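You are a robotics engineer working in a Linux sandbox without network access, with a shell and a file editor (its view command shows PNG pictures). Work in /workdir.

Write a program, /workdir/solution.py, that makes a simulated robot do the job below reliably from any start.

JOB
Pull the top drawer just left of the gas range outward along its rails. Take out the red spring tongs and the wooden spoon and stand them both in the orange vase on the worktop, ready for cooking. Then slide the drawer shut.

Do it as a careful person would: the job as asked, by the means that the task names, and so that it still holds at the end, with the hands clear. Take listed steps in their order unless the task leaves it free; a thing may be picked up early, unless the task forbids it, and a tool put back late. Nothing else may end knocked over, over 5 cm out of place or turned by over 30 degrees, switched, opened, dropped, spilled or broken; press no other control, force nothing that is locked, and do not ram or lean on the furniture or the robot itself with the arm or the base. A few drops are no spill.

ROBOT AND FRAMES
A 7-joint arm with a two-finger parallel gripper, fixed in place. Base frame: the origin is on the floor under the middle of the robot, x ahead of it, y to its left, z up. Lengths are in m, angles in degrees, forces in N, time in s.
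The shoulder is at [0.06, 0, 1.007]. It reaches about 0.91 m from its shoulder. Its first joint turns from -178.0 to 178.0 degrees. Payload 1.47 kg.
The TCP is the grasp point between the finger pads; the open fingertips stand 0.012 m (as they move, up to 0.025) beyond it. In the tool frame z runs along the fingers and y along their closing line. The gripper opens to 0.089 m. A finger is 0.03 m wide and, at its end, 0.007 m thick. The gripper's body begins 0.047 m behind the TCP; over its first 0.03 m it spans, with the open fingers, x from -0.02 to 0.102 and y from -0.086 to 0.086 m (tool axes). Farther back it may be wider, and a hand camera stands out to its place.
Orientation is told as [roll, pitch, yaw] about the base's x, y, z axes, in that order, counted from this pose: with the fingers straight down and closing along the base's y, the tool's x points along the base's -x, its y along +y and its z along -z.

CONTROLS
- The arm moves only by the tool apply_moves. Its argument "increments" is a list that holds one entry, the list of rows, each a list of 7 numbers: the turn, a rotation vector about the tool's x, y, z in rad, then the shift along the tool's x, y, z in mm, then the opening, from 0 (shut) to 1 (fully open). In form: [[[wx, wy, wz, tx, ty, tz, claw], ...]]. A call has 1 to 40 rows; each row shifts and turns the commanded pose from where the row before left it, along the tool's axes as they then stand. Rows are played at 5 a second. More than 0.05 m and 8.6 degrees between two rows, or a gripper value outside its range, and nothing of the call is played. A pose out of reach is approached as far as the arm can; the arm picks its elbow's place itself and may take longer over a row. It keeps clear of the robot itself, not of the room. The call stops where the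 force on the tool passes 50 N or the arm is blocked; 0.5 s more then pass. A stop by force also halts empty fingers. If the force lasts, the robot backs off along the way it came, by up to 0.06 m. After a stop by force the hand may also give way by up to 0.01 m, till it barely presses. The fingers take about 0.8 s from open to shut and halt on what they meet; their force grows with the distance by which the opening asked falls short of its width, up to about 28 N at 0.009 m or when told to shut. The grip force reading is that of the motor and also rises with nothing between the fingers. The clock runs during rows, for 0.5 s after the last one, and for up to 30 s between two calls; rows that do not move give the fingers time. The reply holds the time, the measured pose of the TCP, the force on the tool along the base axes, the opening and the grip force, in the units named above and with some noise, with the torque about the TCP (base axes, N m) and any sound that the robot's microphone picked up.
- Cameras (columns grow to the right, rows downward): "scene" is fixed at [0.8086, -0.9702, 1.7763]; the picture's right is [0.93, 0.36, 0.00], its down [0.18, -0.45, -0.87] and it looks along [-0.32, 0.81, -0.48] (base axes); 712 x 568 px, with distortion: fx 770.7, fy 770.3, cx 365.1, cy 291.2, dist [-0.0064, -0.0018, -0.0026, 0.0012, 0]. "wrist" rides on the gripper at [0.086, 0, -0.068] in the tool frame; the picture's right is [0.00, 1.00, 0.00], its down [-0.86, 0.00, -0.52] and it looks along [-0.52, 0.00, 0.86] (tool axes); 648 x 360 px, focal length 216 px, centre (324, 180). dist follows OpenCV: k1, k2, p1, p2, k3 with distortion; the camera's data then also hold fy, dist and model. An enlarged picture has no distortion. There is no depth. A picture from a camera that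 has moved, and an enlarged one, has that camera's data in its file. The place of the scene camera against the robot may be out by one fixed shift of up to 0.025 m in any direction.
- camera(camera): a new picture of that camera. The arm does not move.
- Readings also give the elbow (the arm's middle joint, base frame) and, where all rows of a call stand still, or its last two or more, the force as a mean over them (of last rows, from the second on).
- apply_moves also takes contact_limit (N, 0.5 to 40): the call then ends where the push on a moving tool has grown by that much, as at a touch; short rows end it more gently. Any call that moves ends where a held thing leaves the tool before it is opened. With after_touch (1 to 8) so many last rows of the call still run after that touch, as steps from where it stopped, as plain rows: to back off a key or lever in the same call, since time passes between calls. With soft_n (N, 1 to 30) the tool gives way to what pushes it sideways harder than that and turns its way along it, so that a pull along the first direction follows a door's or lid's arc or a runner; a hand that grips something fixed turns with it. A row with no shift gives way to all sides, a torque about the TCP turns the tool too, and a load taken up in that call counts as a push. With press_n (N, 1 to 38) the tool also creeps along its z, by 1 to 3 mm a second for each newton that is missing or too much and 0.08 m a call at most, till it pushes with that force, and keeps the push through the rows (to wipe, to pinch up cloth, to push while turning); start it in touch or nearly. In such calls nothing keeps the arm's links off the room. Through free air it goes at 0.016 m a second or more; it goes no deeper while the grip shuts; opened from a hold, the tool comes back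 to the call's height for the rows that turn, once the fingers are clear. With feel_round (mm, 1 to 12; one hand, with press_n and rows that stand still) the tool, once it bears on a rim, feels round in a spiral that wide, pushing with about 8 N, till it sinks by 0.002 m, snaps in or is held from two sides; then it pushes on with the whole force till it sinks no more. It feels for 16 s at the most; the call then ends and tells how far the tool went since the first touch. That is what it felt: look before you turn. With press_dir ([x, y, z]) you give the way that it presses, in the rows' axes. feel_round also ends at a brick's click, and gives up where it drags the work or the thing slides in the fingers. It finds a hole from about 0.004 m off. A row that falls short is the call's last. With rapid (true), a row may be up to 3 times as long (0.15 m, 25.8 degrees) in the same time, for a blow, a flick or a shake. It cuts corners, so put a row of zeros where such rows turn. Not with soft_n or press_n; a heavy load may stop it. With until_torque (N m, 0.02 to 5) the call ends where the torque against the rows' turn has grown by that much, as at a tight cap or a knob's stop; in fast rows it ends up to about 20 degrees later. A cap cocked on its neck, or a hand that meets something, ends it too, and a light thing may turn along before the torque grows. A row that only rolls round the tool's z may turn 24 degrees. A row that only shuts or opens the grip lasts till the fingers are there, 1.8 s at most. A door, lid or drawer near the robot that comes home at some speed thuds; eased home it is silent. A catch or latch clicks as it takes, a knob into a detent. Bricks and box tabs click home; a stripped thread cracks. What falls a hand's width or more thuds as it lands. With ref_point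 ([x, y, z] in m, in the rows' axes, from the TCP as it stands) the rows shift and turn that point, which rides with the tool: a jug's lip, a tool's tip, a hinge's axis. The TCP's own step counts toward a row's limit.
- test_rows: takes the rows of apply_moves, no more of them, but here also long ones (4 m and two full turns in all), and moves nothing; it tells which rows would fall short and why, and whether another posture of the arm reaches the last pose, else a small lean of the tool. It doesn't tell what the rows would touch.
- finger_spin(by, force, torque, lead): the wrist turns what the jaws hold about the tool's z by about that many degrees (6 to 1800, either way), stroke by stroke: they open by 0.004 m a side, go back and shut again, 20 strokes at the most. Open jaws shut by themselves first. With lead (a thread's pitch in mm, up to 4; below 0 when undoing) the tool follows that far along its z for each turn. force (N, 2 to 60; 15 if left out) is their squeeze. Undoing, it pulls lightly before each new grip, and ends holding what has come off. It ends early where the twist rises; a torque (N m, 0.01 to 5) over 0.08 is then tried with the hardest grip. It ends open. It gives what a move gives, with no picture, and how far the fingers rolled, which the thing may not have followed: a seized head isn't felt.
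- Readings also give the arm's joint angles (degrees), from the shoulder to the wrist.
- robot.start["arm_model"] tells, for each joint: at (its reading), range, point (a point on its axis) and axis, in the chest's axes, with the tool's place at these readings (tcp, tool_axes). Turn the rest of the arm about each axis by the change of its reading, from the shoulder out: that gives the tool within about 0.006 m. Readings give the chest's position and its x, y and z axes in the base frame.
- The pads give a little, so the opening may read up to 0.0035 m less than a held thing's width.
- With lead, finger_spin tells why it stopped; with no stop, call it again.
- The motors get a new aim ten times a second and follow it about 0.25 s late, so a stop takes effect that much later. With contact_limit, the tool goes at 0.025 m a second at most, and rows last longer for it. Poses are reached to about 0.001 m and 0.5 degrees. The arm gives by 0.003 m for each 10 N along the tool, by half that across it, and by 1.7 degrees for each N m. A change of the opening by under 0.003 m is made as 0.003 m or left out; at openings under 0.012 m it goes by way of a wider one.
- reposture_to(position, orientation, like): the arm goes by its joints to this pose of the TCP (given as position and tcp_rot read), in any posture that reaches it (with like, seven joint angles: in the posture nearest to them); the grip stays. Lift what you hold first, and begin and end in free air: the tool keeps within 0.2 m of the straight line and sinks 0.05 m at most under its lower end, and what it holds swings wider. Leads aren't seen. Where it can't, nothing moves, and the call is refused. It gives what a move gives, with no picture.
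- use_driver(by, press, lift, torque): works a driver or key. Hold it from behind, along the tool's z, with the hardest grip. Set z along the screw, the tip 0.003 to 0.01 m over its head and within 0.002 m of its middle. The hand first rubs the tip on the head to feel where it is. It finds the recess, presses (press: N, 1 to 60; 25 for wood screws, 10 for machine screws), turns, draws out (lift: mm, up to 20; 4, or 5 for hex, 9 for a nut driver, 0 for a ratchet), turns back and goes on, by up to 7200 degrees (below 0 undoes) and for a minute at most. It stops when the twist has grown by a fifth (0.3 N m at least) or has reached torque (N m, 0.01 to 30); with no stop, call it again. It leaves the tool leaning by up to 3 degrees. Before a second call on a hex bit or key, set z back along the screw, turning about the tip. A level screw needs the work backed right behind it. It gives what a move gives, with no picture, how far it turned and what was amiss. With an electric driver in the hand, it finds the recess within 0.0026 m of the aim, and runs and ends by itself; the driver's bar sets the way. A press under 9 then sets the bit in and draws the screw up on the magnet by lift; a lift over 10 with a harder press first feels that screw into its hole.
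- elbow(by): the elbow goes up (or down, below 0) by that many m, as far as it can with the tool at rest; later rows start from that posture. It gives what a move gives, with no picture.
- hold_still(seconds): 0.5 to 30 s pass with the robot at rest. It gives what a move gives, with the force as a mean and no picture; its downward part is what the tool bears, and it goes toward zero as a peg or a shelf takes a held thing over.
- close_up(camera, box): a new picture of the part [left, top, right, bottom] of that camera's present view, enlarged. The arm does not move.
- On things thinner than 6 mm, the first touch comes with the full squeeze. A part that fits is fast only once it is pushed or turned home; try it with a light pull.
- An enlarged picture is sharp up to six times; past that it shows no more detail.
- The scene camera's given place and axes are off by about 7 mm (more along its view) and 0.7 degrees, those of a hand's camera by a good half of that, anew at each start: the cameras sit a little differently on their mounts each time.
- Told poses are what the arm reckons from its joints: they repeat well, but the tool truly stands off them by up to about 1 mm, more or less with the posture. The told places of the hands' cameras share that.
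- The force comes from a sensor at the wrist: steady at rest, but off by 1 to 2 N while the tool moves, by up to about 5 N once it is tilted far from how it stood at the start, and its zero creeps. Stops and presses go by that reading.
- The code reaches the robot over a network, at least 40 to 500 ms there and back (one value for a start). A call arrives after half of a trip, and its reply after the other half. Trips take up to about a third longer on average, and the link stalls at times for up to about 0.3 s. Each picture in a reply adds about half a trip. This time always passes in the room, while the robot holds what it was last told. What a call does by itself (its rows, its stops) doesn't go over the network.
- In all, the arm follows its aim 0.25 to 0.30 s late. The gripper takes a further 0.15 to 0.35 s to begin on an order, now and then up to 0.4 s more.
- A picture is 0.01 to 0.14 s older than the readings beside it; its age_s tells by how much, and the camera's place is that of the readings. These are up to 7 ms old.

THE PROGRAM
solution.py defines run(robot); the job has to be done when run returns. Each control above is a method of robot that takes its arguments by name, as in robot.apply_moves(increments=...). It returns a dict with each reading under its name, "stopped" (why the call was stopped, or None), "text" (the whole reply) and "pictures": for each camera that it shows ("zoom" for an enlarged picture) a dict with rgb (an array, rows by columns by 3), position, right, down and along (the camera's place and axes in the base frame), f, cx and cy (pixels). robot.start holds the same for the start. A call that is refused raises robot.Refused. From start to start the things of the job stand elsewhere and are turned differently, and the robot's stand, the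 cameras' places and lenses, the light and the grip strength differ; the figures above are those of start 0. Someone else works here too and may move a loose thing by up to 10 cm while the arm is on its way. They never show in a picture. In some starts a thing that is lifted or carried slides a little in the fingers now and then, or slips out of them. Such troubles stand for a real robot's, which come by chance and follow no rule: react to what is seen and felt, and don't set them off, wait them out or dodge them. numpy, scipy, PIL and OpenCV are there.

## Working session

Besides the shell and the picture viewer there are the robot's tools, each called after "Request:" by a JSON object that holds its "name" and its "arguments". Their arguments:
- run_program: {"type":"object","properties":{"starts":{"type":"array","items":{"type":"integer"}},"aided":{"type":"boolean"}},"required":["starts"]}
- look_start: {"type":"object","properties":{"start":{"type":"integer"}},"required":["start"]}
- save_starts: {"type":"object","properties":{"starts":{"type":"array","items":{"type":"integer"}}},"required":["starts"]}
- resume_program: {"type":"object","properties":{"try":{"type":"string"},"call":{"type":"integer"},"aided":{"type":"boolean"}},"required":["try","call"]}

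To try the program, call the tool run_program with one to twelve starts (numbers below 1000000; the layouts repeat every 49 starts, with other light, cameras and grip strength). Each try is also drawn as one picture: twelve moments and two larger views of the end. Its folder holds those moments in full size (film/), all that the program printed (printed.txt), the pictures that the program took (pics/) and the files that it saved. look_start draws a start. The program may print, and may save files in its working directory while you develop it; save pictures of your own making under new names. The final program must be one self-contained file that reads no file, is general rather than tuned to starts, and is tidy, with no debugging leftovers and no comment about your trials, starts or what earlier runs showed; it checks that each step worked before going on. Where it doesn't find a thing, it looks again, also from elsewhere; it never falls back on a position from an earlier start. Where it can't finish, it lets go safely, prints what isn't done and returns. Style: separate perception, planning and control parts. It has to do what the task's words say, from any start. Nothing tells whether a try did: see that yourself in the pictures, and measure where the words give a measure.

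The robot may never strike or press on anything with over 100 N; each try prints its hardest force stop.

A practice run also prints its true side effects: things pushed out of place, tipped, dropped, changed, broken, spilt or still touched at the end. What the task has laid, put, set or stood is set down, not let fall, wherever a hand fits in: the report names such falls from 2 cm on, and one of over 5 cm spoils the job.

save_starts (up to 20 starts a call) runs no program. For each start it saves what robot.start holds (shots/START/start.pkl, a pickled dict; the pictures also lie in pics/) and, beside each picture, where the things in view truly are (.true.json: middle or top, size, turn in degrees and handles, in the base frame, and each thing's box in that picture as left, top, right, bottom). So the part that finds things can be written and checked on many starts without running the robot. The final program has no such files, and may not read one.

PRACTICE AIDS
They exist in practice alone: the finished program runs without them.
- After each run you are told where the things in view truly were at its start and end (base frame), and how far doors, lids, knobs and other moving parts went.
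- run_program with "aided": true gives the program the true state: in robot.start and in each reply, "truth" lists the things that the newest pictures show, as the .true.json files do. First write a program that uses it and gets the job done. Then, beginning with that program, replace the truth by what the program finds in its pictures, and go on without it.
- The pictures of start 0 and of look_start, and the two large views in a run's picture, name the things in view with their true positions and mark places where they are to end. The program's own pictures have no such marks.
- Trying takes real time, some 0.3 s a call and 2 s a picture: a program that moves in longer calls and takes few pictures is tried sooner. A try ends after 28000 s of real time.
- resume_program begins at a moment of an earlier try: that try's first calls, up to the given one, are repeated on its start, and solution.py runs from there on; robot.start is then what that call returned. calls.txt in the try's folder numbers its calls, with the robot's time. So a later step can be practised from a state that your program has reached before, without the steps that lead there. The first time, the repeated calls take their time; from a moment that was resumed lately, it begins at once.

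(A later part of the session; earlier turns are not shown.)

```bash
cd /workdir && cat src/34_things.py src/40_motion.py src/42_views.py
```

```text
# ======================================================================
# Perception: the utensils
# ======================================================================

class Looks(NamedTuple):
    """How a utensil is told in a picture.

    Its coloured parts are ribs (x, y, half its width, half its height) and ends (x, y, way outward, weight).
    The colour is a function of the logarithms of red, green and blue that is higher on it than around it.
    """
    ribs: np.ndarray
    ends: np.ndarray
    colour: object
    step: float


def spoon_looks():
    handle = [(x, 0, 0.0058, 0.0058) for x in np.arange(0.012, 0.21, 0.008)]
    bowl = [(x, 0, 0.024 * np.sqrt(1 - ((x - 0.258) / 0.042) ** 2), 0.005) for x in np.arange(0.224, 0.295, 0.007)]
    return Looks(np.array(handle + bowl), np.array([(0.0, 0, -1, 4), (0.299, 0, 1, 3)]),
                 lambda red, green, blue: red - (green + blue) / 2 - 3 * ramp(red - green, 0.8, 1.3), 0.15)


def tongs_looks():
    arm = [(x, 0.0022, 0.008) for x in np.arange(0.05, 0.18, 0.009)]
    paddle = [(x, 0.002, 0.012) for x in np.arange(0.235, 0.275, 0.006)]
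    ribs = [(x, side * tongs_spread(x), *halves) for x, *halves in arm + paddle for side in (-1, 1)]
    ends = [(x, side * tongs_spread(x), way, 1.5) for x, way in ((0.184, 1), (0.228, -1), (0.28, 1)) for side in (-1, 1)]
    return Looks(np.array(ribs + [(0.006, 0, 0.007, 0.003), (0.0225, 0, 0.008, 0.009)]), np.array(ends + [(0.0, 0, -1, 3)]),
                 lambda red, green, blue: red - green, 0.45)


def turner_looks():
    ribs = ([(x, 0, 0.010, 0.008) for x in np.arange(0.015, 0.12, 0.008)]
            + [(x, 0, 0.0045, 0.003) for x in np.arange(0.13, 0.225, 0.012)]
            + [(x, 0, 0.036, 0.002) for x in np.arange(0.25, 0.32, 0.008)])
    return Looks(np.array(ribs), np.array([(-0.002, 0, -1, 4), (0.326, 0, 1, 2)]),
                 lambda red, green, blue: blue - 1.5 * red, 0.35)


LOOKS = {SPOON.name: spoon_looks(), TONGS.name: tongs_looks(), TURNER.name: turner_looks()}


class Matcher:
    """Scores poses of one kind of utensil against pictures."""

    def __init__(self, kind, views):
        self.kind, self.looks, self.views = kind, LOOKS[kind.name], views
        self.images = [self.looks.colour(*view.logs) for view in views]

    def _marks(self, view, image, p, R, slack):
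        """For each pose, the weight of the ribs and ends that show clearly, and the weight of those that could."""
        ribs, ends = self.looks.ribs, self.looks.ends
        eye = np.einsum("ni,nij->nj", view.camera.p - p, R)[:, None]
        centres = np.pad(ribs[:, :2], ((0, 0), (0, 1)))
        across = unit(np.cross(eye - centres, [1, 0, 0]))
        half = np.linalg.norm(across[..., 1:] * ribs[:, 2:], axis=-1, keepdims=True)
        slack = max(slack, 1.2 * np.linalg.norm(eye[0, 0] - centres.mean(0)) / view.focal[0])
        pairs = [[centres + side * across * np.maximum(half - slack, 0), centres + side * across * (half + slack)]
                 for side in (-1, 1)]
        tips, outward = np.pad(ends[:, :2], ((0, 0), (0, 1))), 1.3 * slack * np.outer(ends[:, 2], [1, 0, 0])
        pairs.append([np.broadcast_to(tips + sign * outward, (len(p), *tips.shape)) for sign in (-1, 1)])
        flanks = np.stack([np.concatenate(part, 1) for part in zip(*pairs)], 1)
        steps, shown = contrast(view, image, flanks @ R.transpose(0, 2, 1)[:, None] + p[:, None, None])
        left, right, tip = np.split(np.tanh(steps / self.looks.step), [len(ribs), 2 * len(ribs)], 1)
        left_shown, right_shown, tip_shown = np.split(shown, [len(ribs), 2 * len(ribs)], 1)
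        squareness = 1 - unit(eye - np.vstack([centres, tips]))[..., 0] ** 2
        weights = squareness * np.hstack([2.0 * (left_shown & right_shown), ends[:, 3] * tip_shown])
        clear = np.hstack([np.minimum(left, right) + 0.25 * np.abs(left - right), tip])
        return (weights * clear).sum(1), weights.sum(1)

    def evidence(self, p, R, slack):
        return np.sum([self._marks(view, image, p, R, slack) for view, image in zip(self.views, self.images)], 0)

    def fit(self, posing, spans, steps, doubt=1.0):
        """The Sighting that fits best among the poses that posing makes of numbers near zero."""
        spans, steps, best, usual = np.array(spans), np.array(steps), np.zeros(len(spans)), 0.5

        def score(numbers, slack):
            clear, shown = self.evidence(*posing(numbers), slack)
            return clear - usual * shown - doubt * ((numbers / spans) ** 2).sum(1)

        for slack, reach, step in ((0.003, spans, steps), (0.0012, 2 * steps, steps / 2)):
            best = best + search(lambda changes: score(best + changes, slack), reach, step, 2)[0]
            clear, shown = self.evidence(*posing(best[None]), 0.0012)
            usual = 0.85 * clear[0] / max(shown[0], 1)
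        p, R = posing(best[None])
        clear, shown = self.evidence(p, R, 0.003)
        return Sighting(Pose(p[0], R[0]), float(clear[0]), float(shown[0]))


class Sighting(NamedTuple):
    pose: Pose
    clear: float
    shown: float

    @property
    def sure(self):
        return self.clear > max(0.45 * self.shown, 8)

    @property
    def merit(self):
        return self.clear - 0.55 * self.shown


def fit_lying(matcher, thing, span, place=None):
    """A lying utensil's pose near the one given, which may shift by the span and turn about a place along it."""
    pivot = np.array([thing.kind.length / 2 if place is None else place, 0, 0])

    def posing(numbers):
        R = turn(numbers[:, 2:] * UP) @ thing.pose.R
        return thing.pose.to_base(pivot + np.pad(numbers[:, :2], ((0, 0), (0, 1)))) - R @ pivot, R

    return matcher.fit(posing, [3 * span, span, 6 * span], [0.004, 0.002, 0.016])


def ridge_marks(maps, shift, step):
    """From -1 to 1, how far each cell of the maps stands out from the two that lie the shift away; 0 where unseen."""
    marks = 0
    for values, shown in maps:
        sides = np.maximum(np.roll(values, shift, (0, 1)), np.roll(values, -shift, (0, 1)))
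        raised = cv2.dilate(ramp(values - sides, 0, step).astype(np.float32), np.ones((3, 3)))
        marks = marks + (2 * raised - 1) * (shown & np.roll(shown, shift, (0, 1)) & np.roll(shown, -shift, (0, 1)))
    return marks


def find_lying(views, kind, kitchen, support):
    """The surest Sighting of a utensil that lies on the drawer's floor or on the worktop, or None."""
    if support == "floor":
        level, low, high = TRAY_FLOOR_Z, (TRAY_U - kitchen.pull, -TRAY_HALF), (0.56 - kitchen.pull, TRAY_HALF)
    else:
        level, low, high = WORKTOP_Z, (-0.1, WORKTOP_END_V - 0.1), (0.62, 0.5)
    cell, matcher = 0.002, Matcher(kind, views)
    cells = np.stack(np.meshgrid(*(np.arange(first - 0.02, last + 0.02, cell) for first, last in zip(low, high))), -1)
    points = kitchen.frame.to_base(np.pad(cells, ((0, 0), (0, 0), (0, 1)), constant_values=level + kind.rest))
    maps = [view.sample(image, points) for view, image in zip(views, matcher.images)]
    ribs = matcher.looks.ribs[matcher.looks.ribs[:, 2] <= 0.01]
    spots = np.vstack([ribs[:, :2], [(-0.012, 0), (-0.02, 0), (-0.028, 0)]]) - (kind.length / 2, 0)
    weights = np.concatenate([np.ones(len(ribs)), np.full(3, -0.5)])
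    flank, reach = max(np.median(ribs[:, 2]) + 0.005, 0.01), int((kind.length / 2 + 0.035) / cell)
    guesses = []
    for angle in np.radians(np.arange(0, 360, 3)):
        axes = turn(angle * UP)[:2, :2]
        marks = ridge_marks(maps, np.round(axes[::-1, 1] * flank / cell).astype(int), matcher.looks.step)
        kernel = np.zeros((2 * reach + 1,) * 2, np.float32)
        columns, rows = np.round(spots @ axes.T / cell).astype(int).T + reach
        np.add.at(kernel, (rows, columns), weights)
        room = np.abs(axes[:, 0]) * (kind.length / 2 - 0.012)
        fits = ((cells > low + room) & (cells < high - room)).all(-1)
        scores = np.where(fits, cv2.filter2D(marks, -1, kernel, borderType=cv2.BORDER_CONSTANT), 0)
        best = np.unravel_index(np.argmax(scores), scores.shape)
        guesses.append((scores[best], angle, points[best]))
    peaks = [guess for before, guess, after in zip(guesses[-1:] + guesses, guesses, guesses[1:] + guesses)
             if guess[0] >= max(before[0], after[0], 2)]
    sightings = [fit_lying(matcher, Thing.lying(kind, middle, kitchen.angle + angle, level), 0.008)
                 for _, angle, middle in sorted(peaks, key=lambda guess: -guess[0])[:5]]
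    return max((sighting for sighting in sightings if sighting.sure), key=lambda sighting: sighting.merit, default=None)


def fit_held(views, kind, tool, held):
    """The Sighting of a utensil that may have slid along the pads, or swivelled between them, since it was gripped."""
    pinch = np.array([0.0, 0.0, held.to_base([np.dot(-held.p, held.R[:, 0]), 0, 0])[2]])

    def posing(numbers):
        slide, sink, swivel = numbers.T[..., None]
        turns = turn(swivel * [0, 1, 0])
        p = pinch + sink * UP + (turns @ (held.p + slide * held.R[:, 0] - pinch)[..., None])[..., 0]
        return tool.to_base(p), tool.R @ turns @ held.R

    return Matcher(kind, views).fit(posing, [0.04, 0.009, 0.4], [0.005, 0.003, 0.025], 3.0)


def leaning_poses(kind, vase, bearing, lean, roll, rise):
    """Poses of a utensil that leans on the vase's neck toward a bearing, with its foot raised off the floor by the rise."""
    outward = np.stack([np.cos(bearing), np.sin(bearing), 0 * bearing], -1)
    axis = np.sin(lean)[:, None] * outward + np.cos(lean)[:, None] * UP
    side = np.cross(UP, outward)
    R = turn(roll[:, None] * axis) @ np.stack([axis, side, np.cross(axis, side)], -1)
    neck = np.array([*vase[:2], VASE_NECK_Z]) + kind.prop * outward
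    return neck - ((VASE_NECK_Z - VASE_FLOOR_Z - rise) / np.cos(lean))[:, None] * axis, R


def find_standing(views, kind, vase):
    """The Sighting of a utensil that stands in the vase, or None."""
    matcher = Matcher(kind, views)
    trials = np.array(list(product(np.radians(np.arange(0, 360, 8)), np.radians(np.arange(8, 42, 2.5)),
                                   np.radians(np.arange(-75, 90, 15)), (0.0, 0.02, 0.04))))
    evidence = [matcher.evidence(*leaning_poses(kind, vase, *part.T), 0.006) for part in np.array_split(trials, 60)]
    clear, shown = np.concatenate(evidence, 1)
    sightings = []
    for trial in trials[np.argsort(0.3 * shown - clear)[:4]]:
        def posing(numbers):
            return leaning_poses(kind, vase, *(trial + numbers).T)

        sightings.append(matcher.fit(posing, [0.14, 0.05, 0.25, 0.015], [0.07, 0.025, 0.25, 0.0075], 0.3))
    return max((sighting for sighting in sightings if sighting.sure), key=lambda sighting: sighting.merit, default=None)


# ======================================================================
# Planning: clear postures and ways
# ======================================================================

ARM_CLEARANCE = 0.012
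JOINT_MARGIN = np.radians(7)


class Visit(NamedTuple):
    """The tool's way from free air to a place and away again, with the postures at both ends."""
    first: np.ndarray
    way_in: list
    way_out: list
    last: np.ndarray
    cost: float


class Motion:
    """Finds postures and ways that keep the arm, the hand and its load clear of everything."""

    def __init__(self, arm, kitchen):
        self.arm, self.kitchen = arm, kitchen
        self.random = np.random.default_rng(0)

    def hand_gaps(self, p, R, shape, pull=None, ignore=()):
        """Clearance of a shape that rides with the tool, for each of the tool's poses."""
        points = shape[:, :3] @ R.transpose(0, 2, 1) + p[:, None]
        return (self.kitchen.gaps(points, pull, ignore) - shape[:, 3]).min(1)

    def path_gap(self, path, shape, pull=None, ignore=()):
        return self.hand_gaps(*stacked(path), shape, pull, ignore).min()

    def arm_gaps(self, q, shape, pull=None):
        """Clearance of the links from the room, and of the links and the hand from the robot itself."""
        arm = self.arm
        centres, p, R = arm.shape_at(q)
        link, radii = arm.link_of, arm.radii
        hand = shape[:, :3] @ R.transpose(0, 2, 1) + p[:, None]
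        moving = link >= 2
        room = (self.kitchen.gaps(centres[:, moving], pull) - radii[moving]).min(1)
        points = np.concatenate([centres[:, moving], hand], 1)
        sizes = np.concatenate([radii[moving], shape[:, 3]])
        stand = np.minimum(box_gaps(points, STAND_BOXES), sphere_gaps(points, MAST[:, :3], MAST[:, 3]))
        gaps = [room, (stand - sizes).min(1)]
        for outer, inner in ((link >= 3, link == 0), (link >= 5, link <= 2)):
            gaps.append((sphere_gaps(centres[:, outer], centres[:, inner], radii[inner]) - radii[outer]).min(1))
        gaps.append((sphere_gaps(hand, centres[:, link <= 4], radii[link <= 4]) - shape[:, 3]).min(1))
        gaps.append((sphere_gaps(hand, centres[:, link == 5], radii[link == 5]) - shape[:, 3]).min(1) + 0.02)
        return np.min(gaps, 0)

    def postures(self, p, R, count):
        """Several postures for each of the poses, with the index of the pose that each one reaches."""
        index = np.repeat(np.arange(len(p)), count)
        wrist = p - 0.25 * R[:, :, 2] - self.arm.shoulder
        seeds = self.random.uniform(-1, 1, (len(index), 7)) * [1.5, 0.8, 1.5, 0.5, 2.6, 1.2, 2.4]
        seeds += [0, 0, 0, 1.9, 0, 0.7, 0]
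        seeds[:, 0] += np.arctan2(wrist[:, 1], wrist[:, 0])[index]
        seeds = np.clip(seeds, *self.arm.limits.T)
        q, arrived = self.arm.solve(p[index], R[index], seeds, 25, JOINT_MARGIN * 1.5)
        return q[arrived], index[arrived]

    def follow(self, q, p, R, shape, pull=None):
        """Postures along tool paths, and each step's clearance (negative where the arm cannot follow)."""
        postures, kept = self.arm.track(p, R, q)
        kept = np.logical_and.accumulate(kept & (self.arm.margin(postures) > JOINT_MARGIN), 1)
        gaps = np.full(kept.shape, -1.0)
        if kept.any():
            pulls = None if pull is None else np.broadcast_to(pull, kept.shape)[kept]
            gaps[kept] = self.arm_gaps(postures[kept], shape, pulls)
        return postures, gaps

    def options(self, paths, shape, pull=None, count=16):
        """Ways for the arm to follow tool paths of equal length: path index, postures and clearances."""
        p, R = stacked(paths)
        q, index = self.postures(p[:, 0], R[:, 0], count)
        if len(q) == 0:
            return index, np.zeros((0, p.shape[1], 7)), np.zeros((0, p.shape[1]))
        pulls = None if pull is None else np.broadcast_to(pull, p.shape[:2])[index]
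        return (index, *self.follow(q, p[index], R[index], shape, pulls))

    def strain(self, postures, gaps):
        """A cost for tight clearances, joints near their limits and fast swings along a path."""
        swing = np.abs(np.diff(postures, axis=1, prepend=postures[:, :1])).max((1, 2))
        return (40 * np.maximum(0.045 - gaps.min(1), 0)
                + 3 * np.maximum(0.45 - self.arm.margin(postures).min(1), 0)
                + 4 * np.maximum(swing - 0.2, 0)
                + 0.5 * np.maximum(np.abs(postures[..., 1]).max(1) - 1.0, 0))

    def visits(self, ways_in, ways_out, shape_in, shape_out, costs, count):
        """The cheapest ways for the arm to come in along a path and leave along its partner."""
        index, postures, gaps = self.options(ways_in, shape_in, count=count)
        good = gaps.min(1, initial=1) > ARM_CLEARANCE
        if not good.any():
            return []
        index, postures, gaps = index[good], postures[good], gaps[good]
        p, R = stacked(ways_out)
        leaving, leaving_gaps = self.follow(postures[:, -1], p[index], R[index], shape_out)
        total = np.asarray(costs)[index] + self.strain(np.concatenate([postures, leaving], 1),
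                                                       np.concatenate([gaps, leaving_gaps], 1))
        return [Visit(postures[k, 0], ways_in[index[k]], ways_out[index[k]], leaving[k, -1], total[k])
                for k in np.argsort(total) if leaving_gaps[k].min() > ARM_CLEARANCE]

    def free(self, q, shape, clearance):
        """Whether each posture is clear enough to pass through."""
        p, R = self.arm.tool_at(q)
        return (self.hand_gaps(p, R, shape) > clearance) & (self.arm_gaps(q, shape) > ARM_CLEARANCE)

    def route(self, start, goal, shape, clearance=0.02):
        """Corner postures of a clear way through the joints, or None."""
        ends = np.array([start, goal])
        end_gaps = self.hand_gaps(*self.arm.tool_at(ends), shape)
        end_arm_gaps = self.arm_gaps(ends, shape)

        def clear(first, second):
            q = np.linspace(first, second, int(np.abs(second - first).max() / 0.04) + 2)
            slack = 0.04 * np.abs(q[:, None] - ends).max(2) - 0.002
            hand_needs = np.minimum(clearance, (end_gaps + slack).min(1))
            arm_needs = np.minimum(ARM_CLEARANCE + 0.008, (end_arm_gaps + slack).min(1))
            for part in (slice(2, None, 5), slice(None)):
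                if len(q[part]) and not (
                        (self.hand_gaps(*self.arm.tool_at(q[part]), shape) > hand_needs[part]).all()
                        and (self.arm_gaps(q[part], shape) > arm_needs[part]).all()):
                    return False
            return True

        if clear(start, goal):
            return [start, goal]
        corners = self._grow_trees(start, goal, shape, clearance, clear)
        if corners is None:
            return None
        for _ in range(25):
            i, j = sorted(self.random.choice(len(corners) - 1, 2, replace=len(corners) < 3))
            first = corners[i] + self.random.random() * (corners[i + 1] - corners[i])
            second = corners[j] + self.random.random() * (corners[j + 1] - corners[j])
            if i < j and clear(first, second):
                corners = corners[:i + 1] + [first, second] + corners[j + 1:]
        way = [0]
        while way[-1] < len(corners) - 1:
            way.append(next(j for j in range(len(corners) - 1, way[-1], -1)
                            if j == way[-1] + 1 or clear(corners[way[-1]], corners[j])))
        return [corners[i] for i in way]

    def _grow_trees(self, start, goal, shape, clearance, clear):
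        """Joins two postures by growing a tree of clear moves from each."""
        low, high = (self.arm.limits + [JOINT_MARGIN, -JOINT_MARGIN]).T
        shares = self.random.random((900, 1))
        spread = np.linspace(0.25, 1.2, 900)[:, None]
        samples = np.clip(start + shares * (goal - start) + spread * self.random.normal(size=(900, 7)), low, high)
        samples = samples[self.free(samples, shape, clearance) & (self.arm.tool_at(samples)[0][:, 2] > 0.8)]
        trees = [[[start]], [[goal]]]
        for number, sample in enumerate(samples[:250]):
            side = number % 2
            branch = min(trees[side], key=lambda way: np.linalg.norm(way[-1] - sample))
            reach = sample - branch[-1]
            node = branch[-1] + reach * min(1, 0.8 / np.abs(reach).max())
            if not clear(branch[-1], node):
                continue
            trees[side].append(branch + [node])
            other = min(trees[1 - side], key=lambda way: np.linalg.norm(way[-1] - node))
            if clear(node, other[-1]):
                way = branch + [node] + other[::-1]
                return way[::-1] if side else way
        return None


def plan_view(motion, now, eyes, points, shape, width=FULL_OPENING):
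    """A way to a posture in which the hand camera shows the points from one of the places, or None."""
    aim = unit([-0.36, 0, 1])
    aim_axes = tool_axes(aim, [1, 0, 0])
    poses, costs = [], []
    for rank, eye in enumerate(eyes):
        sight = tool_axes(points.mean(0) - eye, [1, 0.01, 0.02])
        for roll in np.radians(np.arange(0, 360, 30)):
            axes = sight @ turn(roll * UP) @ aim_axes.T
            pose = Pose(eye - axes @ CAMERA_PLACE, axes)
            if motion.path_gap([pose], shape) > 0.03:
                poses.append([pose])
                costs.append(8 * (1 - shown_share(pose, points, width)) + 0.1 * rank)
    if not poses:
        return None
    index, postures, gaps = motion.options(poses, shape, count=8)
    if len(index) == 0:
        return None
    costs = (np.array(costs)[index] + motion.strain(postures, gaps)
             + 0.25 * np.linalg.norm(postures[:, 0] - now, axis=1))
    for k in [k for k in np.argsort(costs) if gaps[k, 0] > ARM_CLEARANCE + 0.008][:4]:
        way = motion.route(now, postures[k, 0], shape)
        if way:
            return way
    return None
```

```bash
cd /workdir && cat src/45_drawer_plans.py src/47_utensil_plans.py
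```

```text
# ======================================================================
# Planning: the drawer
# ======================================================================

BAR_OPENING = 0.036
FRONT_OPENING = 0.046


class Slide(NamedTuple):
    """A grip on the drawer, the posture to approach it from and how far it slides the drawer."""
    posture: np.ndarray
    grip: Pose
    opening: float
    goal: float


def widest_pull(kitchen, spare):
    """How far the drawer can come out before it nears the robot's stand."""
    pulls = np.arange(0, DRAWER_TRAVEL, 0.002)
    board = [(FRONT_U[0], v, 0.73) for v in np.linspace(-FRONT_HALF, FRONT_HALF, 107)]
    bar = [(-BAR_RADIUS, v, BAR_Z) for v in np.linspace(-BAR_HALF, BAR_HALF, 20)]
    points = kitchen.frame.to_base(board + bar) - pulls[:, None, None] * kitchen.u
    column = np.linalg.norm(points[..., :2] - ARM_COLUMN[:2], axis=-1) - ARM_COLUMN[2]
    gaps = np.minimum(box_gaps(points, STAND_BOXES), column).min(1)
    return pulls[np.logical_and.accumulate(gaps > spare)].max(initial=0)


def bar_grips(kitchen):
    """Grips on the handle of the shut drawer: tilted over the bar, square to it or at a slant."""
    grips = []
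    for tilt, side in product(np.radians([42, 55, 70]), (-1, 1)):
        square = tool_axes(np.sin(tilt) * kitchen.u - np.cos(tilt) * UP, side * kitchen.v)
        for slant, along in ((0, -0.025), (0, 0.025), (20, 0), (-20, 0), (-40, 0)):
            place = kitchen.at(0, along, BAR_Z) - (0.009 if slant == 0 else 0.010) * square[:, 2]
            grips.append(Pose(place, square @ turn([0, np.radians(slant), 0])))
    return grips


def front_grips(kitchen):
    """Grips from above on the front board of the shut drawer."""
    return [Pose(kitchen.at(np.mean(FRONT_U), along, FRONT_TOP_Z - 0.002),
                 tool_axes(np.sin(lean) * kitchen.v - np.cos(lean) * UP, side * kitchen.v))
            for along in np.linspace(-0.16, 0.16, 5) for side in (-1, 1) for lean in np.radians([-25, 0, 25])]


def plan_slide(motion, now, grips, opening, goal, touched):
    """Among the grips, the one that slides the drawer farthest toward the goal, or None."""
    kitchen, shape = motion.kitchen, hand_shape(opening)
    start = kitchen.pull
    pulls = np.linspace(start, goal, int(np.ceil(abs(goal - start) / 0.02)) + 1)
    backs = [0.07, 0.045, 0.02]
    all_pulls = np.concatenate([np.full(len(backs), start), pulls])
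    paths = [[grip.shifted(-start * kitchen.u).backed(back) for back in backs]
             + [grip.shifted(-pull * kitchen.u) for pull in pulls] for grip in grips]
    index, postures, gaps = motion.options(paths, shape, all_pulls)
    hand = np.array([motion.hand_gaps(*stacked(path), shape, all_pulls, touched) for path in paths])
    good = np.logical_and.accumulate((gaps > ARM_CLEARANCE) & (hand[index] > 0.001), 1)
    best = None
    for last in range(len(all_pulls) - 1, len(backs), -1):
        chosen = np.flatnonzero(good[:, last])
        if len(chosen) == 0:
            continue
        leaving = [[paths[i][last].backed(back) for back in backs[::-1]] for i in index[chosen]]
        out, out_gaps = motion.follow(postures[chosen, last], *stacked(leaving), shape, all_pulls[last])
        costs = (motion.strain(np.concatenate([postures[chosen, :last + 1], out], 1),
                               np.concatenate([gaps[chosen, :last + 1], out_gaps], 1))
                 + 0.1 * np.linalg.norm(postures[chosen, 0] - now, axis=1)
                 + 12 * abs(all_pulls[last] - goal) + 1e3 * (out_gaps.min(1) < ARM_CLEARANCE))
        k = int(np.argmin(costs))
        if costs[k] < 1e3 and (best is None or costs[k] < best[0]):
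            best = costs[k], Slide(postures[chosen[k], 0], paths[index[chosen[k]]][len(backs)], opening, all_pulls[last])


# ======================================================================
# Planning: the utensils
# ======================================================================

FINGERTIP_GAP = 0.001
PLAIN_COST = 6.5


class Grip(NamedTuple):
    """The tool's pose in a lying utensil's frame, and the utensil's pose in the tool's frame once it is held."""
    tool: Pose
    held: Pose
    opening: float
    width: float
    firm: bool
    cost: float

    def loaded_shape(self, kind):
        return np.vstack([hand_shape(self.width), self.held.place(kind.shape)])


class Move(NamedTuple):
    """Taking a utensil up and putting it down.

    With no place to be laid, it is stood in the vase; with no way to carry it, it is dragged.
    """
    grip: Grip
    pick: Visit
    carry: list
    put: Visit
    laid: Thing


def holds(kind, place):
    """Where the jaws can close at this place along a utensil: offset, angle, opening, width and firmness.

    The pads lie flat on one arm of the tongs, but meet both arms together only with their edges.
    """
    if kind is SPOON:
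        return [(0.0, 0.0, 0.026, 0.012, True)] if place < 0.21 else []
    spread = tongs_spread(place)
    if spread < 0.013:
        return [(0.0, 0.0, 2 * spread + 0.02, 0.018, False)]
    return [(side * spread, side * TONGS_SPLAY, min(0.006 + spread, 0.024), 0.005, True) for side in (-1, 1)]


def utensil_grips(kind, places):
    """Grips from above: tilted along the utensil, rolled about it, and with the camera on either side."""
    grips = []
    for place, tilt, side, roll in product(places, np.radians([0, -10, 10, -20, 20, -30, 30, -42, 42]), (-1, 1),
                                           np.radians([0, -12, 12, -24, 24])):
        for offset, angle, opening, width, firm in holds(kind, place):
            upright = tool_axes([-np.sin(tilt), 0, -np.cos(tilt)], [side, 0, 0])
            square, axes = turn(angle * UP) @ upright, turn(angle * UP) @ turn([roll, 0, 0]) @ upright
            corners = np.array([(x, y * (span / 2 + 0.007), fingertip_reach(span))
                                for x in (-0.015, 0.015) for y in (-1, 1) for span in (opening, width)]) @ axes.T
            depth = max(FINGERTIP_GAP - kind.rest - corners[:, 2].min(), 0.003) / -axes[2, 2]
            bite = (fingertip_reach(width) - depth) * np.cos(tilt) + 0.015 * abs(np.sin(tilt))
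            if bite > 0.003:
                contact, lever = np.array([place, offset, 0]), abs(place - kind.balance)
                cost = (0.06 * tilt ** 2 / kind.rest + 4 * abs(roll) + 5 * lever + 30 * max(lever - 0.08, 0)
                        + 300 * max(0.006 - bite, 0) + 2 * (not firm))
                grips.append(Grip(Pose(contact - depth * axes[:, 2], axes),
                                  Pose(contact - depth * square[:, 2], square).inverse(), opening, width, firm, cost))
    return sorted(grips, key=lambda grip: grip.cost)


def way_up(motion, thing, tool, shape, loaded):
    """A clear way from a grip on a lying utensil into free air, with its cost, or None.

    The tool rises a little, may then draw forward or aside and raise the near end, and climbs out.
    """
    kitchen = motion.kitchen
    ends = thing.ends
    far_end = ends[np.argmax(ends @ kitchen.u)]
    inward = -np.sign(kitchen.frame.to_local(tool.p)[1]) * kitchen.v
    choices = np.array(list(product((0.035, 0.016), (0, 0.03, 0.06, 0.09, 0.12, 0.16), (0, 0.025),
                                    np.radians((0, 18, 36) if loaded else (0,)), (0, 0.45, 1.0))))
    plainness = choices @ [-10, 3, 8, 1.0, 0.3] + 0.35
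    rising, drawing, climbing = (np.clip((np.arange(13) - first) / count, 0, 1)[:, None]
                                 for first, count in ((0, 2), (2, 4), (6, 6)))
    top = WORKTOP_Z + (0.06 if loaded else 0.0)
    ignore = (thing.kind.name, thing.support)
    start_gap = min(motion.path_gap([tool], shape, ignore=ignore), 0.008)
    best = None
    for batch in np.array_split(np.argsort(plainness), len(choices) // 12):
        if best and best[1] < plainness[batch[0]]:
            break
        rise, forward, aside, pitch, slant = choices[batch].T[..., None, None]
        turns = turn((drawing * pitch * kitchen.v).reshape(-1, 3)).reshape(len(batch), -1, 3, 3)
        climb = np.maximum(top - thing.level - rise, 0.06) * (1 if loaded else 0.7)
        p = (far_end + turns @ (tool.p - far_end) + rising * rise * UP
             + drawing * (aside * inward - forward * kitchen.u) + climbing * climb * (UP - slant * kitchen.u))
        R = turns @ tool.R
        gaps = motion.hand_gaps(p.reshape(-1, 3), R.reshape(-1, 3, 3), shape, ignore=ignore).reshape(len(batch), -1)
        needs = np.minimum(start_gap - 0.002 + 0.0015 * np.maximum(np.arange(13) - 3, 0), 0.007)
        needs[-1] = 0.02
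        costs = plainness[batch] + 80 * np.maximum(0.02 - gaps[:, 4:].min(1), 0) + 1e3 * (gaps < needs).any(1)
        k = int(np.argmin(costs))
        if costs[k] < (best[1] if best else 1e3):
            best = [Pose(*pose) for pose in zip(p[k], R[k])], costs[k]
    return best


def grip_gap(motion, thing, grip):
    """Clearance of the open hand at a grip, or a negative number if it cannot get there."""
    kitchen, tool = motion.kitchen, thing.pose.carry(grip.tool)
    if not motion.arm.may_reach(tool):
        return -1.0
    shape = hand_shape(grip.opening)
    points = tool.to_base(shape[:, :3])
    lowest = (points[:, 2] - shape[:, 3]).min() - thing.level
    own = (sphere_gaps(points, thing.spheres[:, :3], thing.spheres[:, 3]) - shape[:, 3]).min()
    if lowest < -0.002 or own < 0.001 or (points[shape[:, 2] < -0.03, 2] < thing.level + 0.03).any():
        return -1.0
    return (kitchen.gaps(points[None], ignore=(thing.kind.name, thing.support)) - shape[:, 3]).min()


def ground_visits(motion, thing, grip, taking):
    """Ways to take a lying utensil up, or to lay it down, with this grip."""
    gap = grip_gap(motion, thing, grip)
    if gap < 0.003:
        return []
    tool, empty, loaded = thing.pose.carry(grip.tool), hand_shape(grip.opening), grip.loaded_shape(thing.kind)
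    empty_way = way_up(motion, thing, tool, empty, False)
    loaded_way = empty_way and way_up(motion, thing, tool, loaded, True)
    if not loaded_way:
        return []
    cost = 120 * max(0.012 - gap, 0) + empty_way[1] + loaded_way[1]
    if taking:
        return motion.visits([empty_way[0][::-1]], [loaded_way[0]], empty, loaded, [cost], 24)
    return motion.visits([loaded_way[0][::-1]], [empty_way[0]], loaded, empty, [cost], 24)


def room_in_vase(kitchen, facing):
    """Where a utensil is to pass the vase's neck, and places on its floor for its foot, the best first.

    The first one leans away from the hand; the second one goes into the half of the neck that is left.
    """
    neck, floor = (np.array([*kitchen.vase[:2], z]) for z in (VASE_NECK_Z, VASE_FLOOR_Z))
    if kitchen.leaning is None:
        return neck + 0.008 * facing, [floor - 0.008 * facing, floor]
    free = -kitchen.leaning
    side = np.sign(np.cross(free, -facing)[2] + 1e-6)
    return neck + 0.013 * free, [floor + 0.022 * turn(angle * side * UP) @ free for angle in np.radians([60, -60, 100, -100])]


def standing_way(facing, entry_lean, neck, foot):
    """A utensil's poses from beside the vase's mouth, thin end first through its neck, to its floor."""
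    entry, final = unit(UP + entry_lean), unit(neck - foot)

    def along(axis, reach):
        back = unit(axis * (axis @ facing) - facing)
        return Pose(neck + reach * axis, np.column_stack([axis, np.cross(back, axis), back]))

    hover = along(entry, (VASE_TOP_Z + 0.025 - VASE_NECK_Z) / entry[2])
    way = [hover.shifted(-back * facing) for back in (0.09, 0.06, 0.03)] + [hover, along(entry, 0.025), along(entry, -0.01)]
    return way + [along(unit(entry + share * (final - entry)), -0.01 - share * (np.linalg.norm(neck - foot) - 0.01))
                  for share in (0.25, 0.5, 0.75, 1.0)]


HOVER_STEP = 3


def vase_visits(motion, kind, grip):
    """Ways to stand a held utensil in the vase, beside what stands there already."""
    kitchen = motion.kitchen
    hand, opened, loaded = hand_shape(grip.width), hand_shape(grip.opening), grip.loaded_shape(kind)
    outward = unit((kitchen.vase - motion.arm.shoulder) * [1, 1, 0])
    tool = grip.held.inverse()
    ways_in, ways_out, costs = [], [], []
    for swing, lean in product(np.radians(np.arange(-100, 101, 20)), (0.0, 0.25, 0.5)):
        facing = turn(swing * UP) @ outward
        neck, feet = room_in_vase(kitchen, facing)
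        way = [pose.carry(tool) for pose in standing_way(facing, -lean * unit(outward + kitchen.u), neck, feet[0])]
        away = [way[-1].shifted(back * unit(0.3 * UP - facing)) for back in (0.0, 0.025, 0.05, 0.08, 0.11)]
        gap = min(motion.path_gap(way, hand), motion.path_gap(away, opened),
                  motion.path_gap(way, loaded, ignore=("vase", "worktop", *kitchen.loose)) - 0.01,
                  motion.path_gap(way[:HOVER_STEP + 1], loaded) + 0.002)
        if gap > 0.003:
            ways_in.append(way)
            ways_out.append(away)
            costs.append(100 * max(0.012 - gap, 0) + 1.5 * lean + 0.3 * swing ** 2)
    return motion.visits(ways_in, ways_out, loaded, opened, costs, 6) if ways_in else []


def exposure(motion, way, kind, grip):
    """How far a carried utensil travels where neither the drawer nor the worktop would catch it."""
    kitchen = motion.kitchen
    q = np.concatenate([np.linspace(first, second, 8) for first, second in zip(way, way[1:])])
    p, R = motion.arm.tool_at(q)
    u, v, z = kitchen.frame.to_local(p + R @ grip.held.to_base([kind.balance, 0, 0])).T
    caught = (u > 0.1 - kitchen.pull) & (v > -0.16) & (v < np.where(u > 0.03, 0.3, 0.16)) & (z < 1.35)
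    return (np.linalg.norm(np.diff([u, v, z]), axis=0) * ~caught[1:]).sum()


def best_move(motion, now, kind, choices, laid=None):
    """The cheapest of (grip, picks, puts) between which a clear way exists, or None."""
    pairs = [(grip.cost + pick.cost + put.cost + 0.6 * np.linalg.norm(pick.last - put.first)
              + 0.1 * np.linalg.norm(pick.first - now), grip, pick, put)
             for grip, picks, puts in choices for pick in picks[:12] for put in puts[:40]]
    best = None
    for cost, grip, pick, put in sorted(pairs, key=lambda pair: pair[0])[:10]:
        if best and best[0] < cost:
            break
        carry = motion.route(pick.last, put.first, grip.loaded_shape(kind))
        if carry:
            detour = np.linalg.norm(np.diff(carry, axis=0), axis=1).sum() - np.linalg.norm(pick.last - put.first)
            cost += 0.6 * detour + 4 * exposure(motion, carry, kind, grip)
            if not best or cost < best[0]:
                best = cost, Move(grip, pick, carry, put, laid)
    return best


def lying_gap(kitchen, thing):
    spheres = thing.spheres
    return (kitchen.gaps(spheres[None, :, :3], ignore=(thing.kind.name, thing.support)) - spheres[:, 3]).min()


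def places_in_front(kitchen, thing):
    """Places at the drawer's front to which a utensil can be dragged along its floor, the freest first."""
    if thing.support != "floor":
        return []
    straight = kitchen.angle + np.pi * (thing.pose.R[:, 0] @ kitchen.u < 0)
    middle = thing.ends.mean(0)
    places = []
    for aside in (0, -0.015, 0.015, -0.03, 0.03, 0.045):
        v = kitchen.frame.to_local(middle)[1] + aside
        goal = kitchen.at(TRAY_U + 0.02 + thing.kind.length / 2 - kitchen.pull, v, middle[2])
        laid = Thing.lying(thing.kind, goal, straight, thing.level)
        gaps = [lying_gap(kitchen, Thing(thing.kind, pose)) for pose in between(thing.pose, laid.pose, 5)]
        gain = (middle - goal) @ kitchen.u + (abs(v - aside) > 0.11) * (abs(v - aside) - abs(v))
        if gain > 0.028 and min(gaps) > min(lying_gap(kitchen, thing), 0.006) - 0.002:
            places.append((4 * abs(aside) + 12 * max(abs(v) - 0.07, 0) + 40 * max(0.025 - gaps[-1], 0), laid))
    return sorted(places, key=lambda place: place[0])


def drag_move(motion, thing, grip, laid):
    """The cost and the move that drag a utensil along the drawer's floor, or None."""
    gap = min(grip_gap(motion, thing, grip), grip_gap(motion, laid, grip))
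    if gap < 0.003:
        return None
    shape = hand_shape(grip.opening)
    first, last = thing.pose.carry(grip.tool), laid.pose.carry(grip.tool)
    drag = [first, *between(first, last, 7)]
    coming, going = way_up(motion, thing, first, shape, False), way_up(motion, laid, last, shape, False)
    if not (coming and going) or motion.path_gap(drag, shape, ignore=(thing.kind.name, "floor")) < 0.003:
        return None
    cost = 120 * max(0.012 - gap, 0) + coming[1] + going[1] + grip.cost
    visits = motion.visits([coming[0][::-1]], [drag + going[0]], shape, shape, [cost], 24)
    if not visits:
        return None
    return visits[0].cost, Move(grip, visits[0]._replace(way_out=drag), None, visits[0]._replace(way_out=going[0]), laid)


def places_on_worktop(motion, thing):
    """Free places on the worktop to lay a utensil, the handiest first."""
    kitchen, kind = motion.kitchen, thing.kind
    along = thing.pose.R[:, 0]
    places = []
    for u, v, angle in product((0.05, 0.09, 0.13, 0.19, 0.25), np.arange(-0.15, 0.26, 0.05), np.arange(12) * np.pi / 6):
        laid = Thing.lying(kind, kitchen.at(u, v, 0), kitchen.angle + angle, WORKTOP_Z)
        foot, head = kitchen.frame.to_local(laid.ends)[:, 0]
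        gap = lying_gap(kitchen, laid)
        if gap > 0.025 and head > 0.045 and foot > (-0.05 if kind is SPOON else 0.03):
            reach = np.linalg.norm(laid.ends.mean(0) - motion.arm.shoulder)
            places.append((8 * max(reach - 0.5, 0) + 0.4 * (1 - along @ laid.pose.R[:, 0]) + 25 * max(0.07 - gap, 0)
                           + 15 * max(0.03 - foot, 0), laid))
    return sorted(places, key=lambda place: place[0])


class UtensilPlanner:
    """Plans how one utensil gets into the vase: at once, or after it is laid where it can be gripped better."""

    def __init__(self, motion, kind):
        self.motion, self.kind = motion, kind
        self.standing_grips = utensil_grips(kind, (0.19, 0.20) if kind is SPOON else (0.195, 0.215, 0.25))
        self.dragging_grips = utensil_grips(kind, np.arange(0.015, 0.26, 0.02))
        self.laying_grips = [grip for grip in self.dragging_grips if grip.firm]
        self.stands = {}

    def _stands(self, grip):
        key = tuple(np.round([*grip.held.p, *grip.held.R[:, 0]], 2))
        if key not in self.stands:
            self.stands[key] = vase_visits(self.motion, self.kind, grip)
        return self.stands[key]

    def _picks(self, thing, grips):
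        """The grips that can take the utensil as it lies, each with its ways to do so."""
        for grip in grips:
            picks = ground_visits(self.motion, thing, grip, True)
            if picks:
                yield grip, picks

    def _standing_choices(self, thing, enough, grips):
        choices = ((grip, picks, self._stands(grip)) for grip, picks in self._picks(thing, grips))
        return list(islice((choice for choice in choices if choice[2]), enough))

    def direct(self, now, thing):
        """The cost and the move that stand the utensil in the vase, or None."""
        return best_move(self.motion, now, self.kind, self._standing_choices(thing, 10, self.standing_grips))

    def _standing_cost(self, laid):
        """Roughly what it costs to stand the utensil in the vase once it lies at this place."""
        plain = [grip for grip in self.standing_grips if abs(grip.tool.R[1, 2]) < 0.1 and grip.cost < 3]
        return min((grip.cost + picks[0].cost + stands[0].cost
                    for grip, picks, stands in self._standing_choices(laid, 2, plain)), default=np.inf)

    def drag(self, thing):
        """The cost and the move that drag the utensil to the drawer's front, or None."""
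        for _, laid in places_in_front(self.motion.kitchen, thing)[:2]:
            moves = filter(None, (drag_move(self.motion, thing, grip, laid) for grip in self.dragging_grips))
            move = min(islice(moves, 5), key=lambda move: move[0], default=None)
            if move:
                return move
        return None

    def relay(self, now, thing):
        """The cost and the move that lay the utensil on the worktop for a fresh grip, or None."""
        takes = list(islice(self._picks(thing, self.laying_grips), 6))
        if not takes:
            return None
        moves = []
        for cost, laid in places_on_worktop(self.motion, thing):
            if all(grip_gap(self.motion, laid, grip) < 0.003 for grip, _ in takes):
                continue
            cost += self._standing_cost(laid)
            if cost == np.inf:
                continue
            choices = [(grip, picks, ground_visits(self.motion, laid, grip, False)) for grip, picks in takes]
            move = best_move(self.motion, now, self.kind, choices, laid)
            if move:
                moves.append((cost + move[0], move[1]))
                if len(moves) == 3:
                    break
        return min(moves, key=lambda move: move[0], default=None)

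    def next_move(self, now, thing):
        """The plainest sure move: into the vase, else forward in the drawer, else onto the worktop."""
        direct = self.direct(now, thing)
        if direct and direct[0] < PLAIN_COST:
            return direct[1]
        drag = self.drag(thing)
        if drag and not (direct and direct[0] < drag[0] + 2):
            return drag[1]
        relay = self.relay(now, thing) if thing.support == "floor" or not direct else None
        return min(filter(None, (direct, relay)), key=lambda option: option[0], default=(0, None))[1]
```

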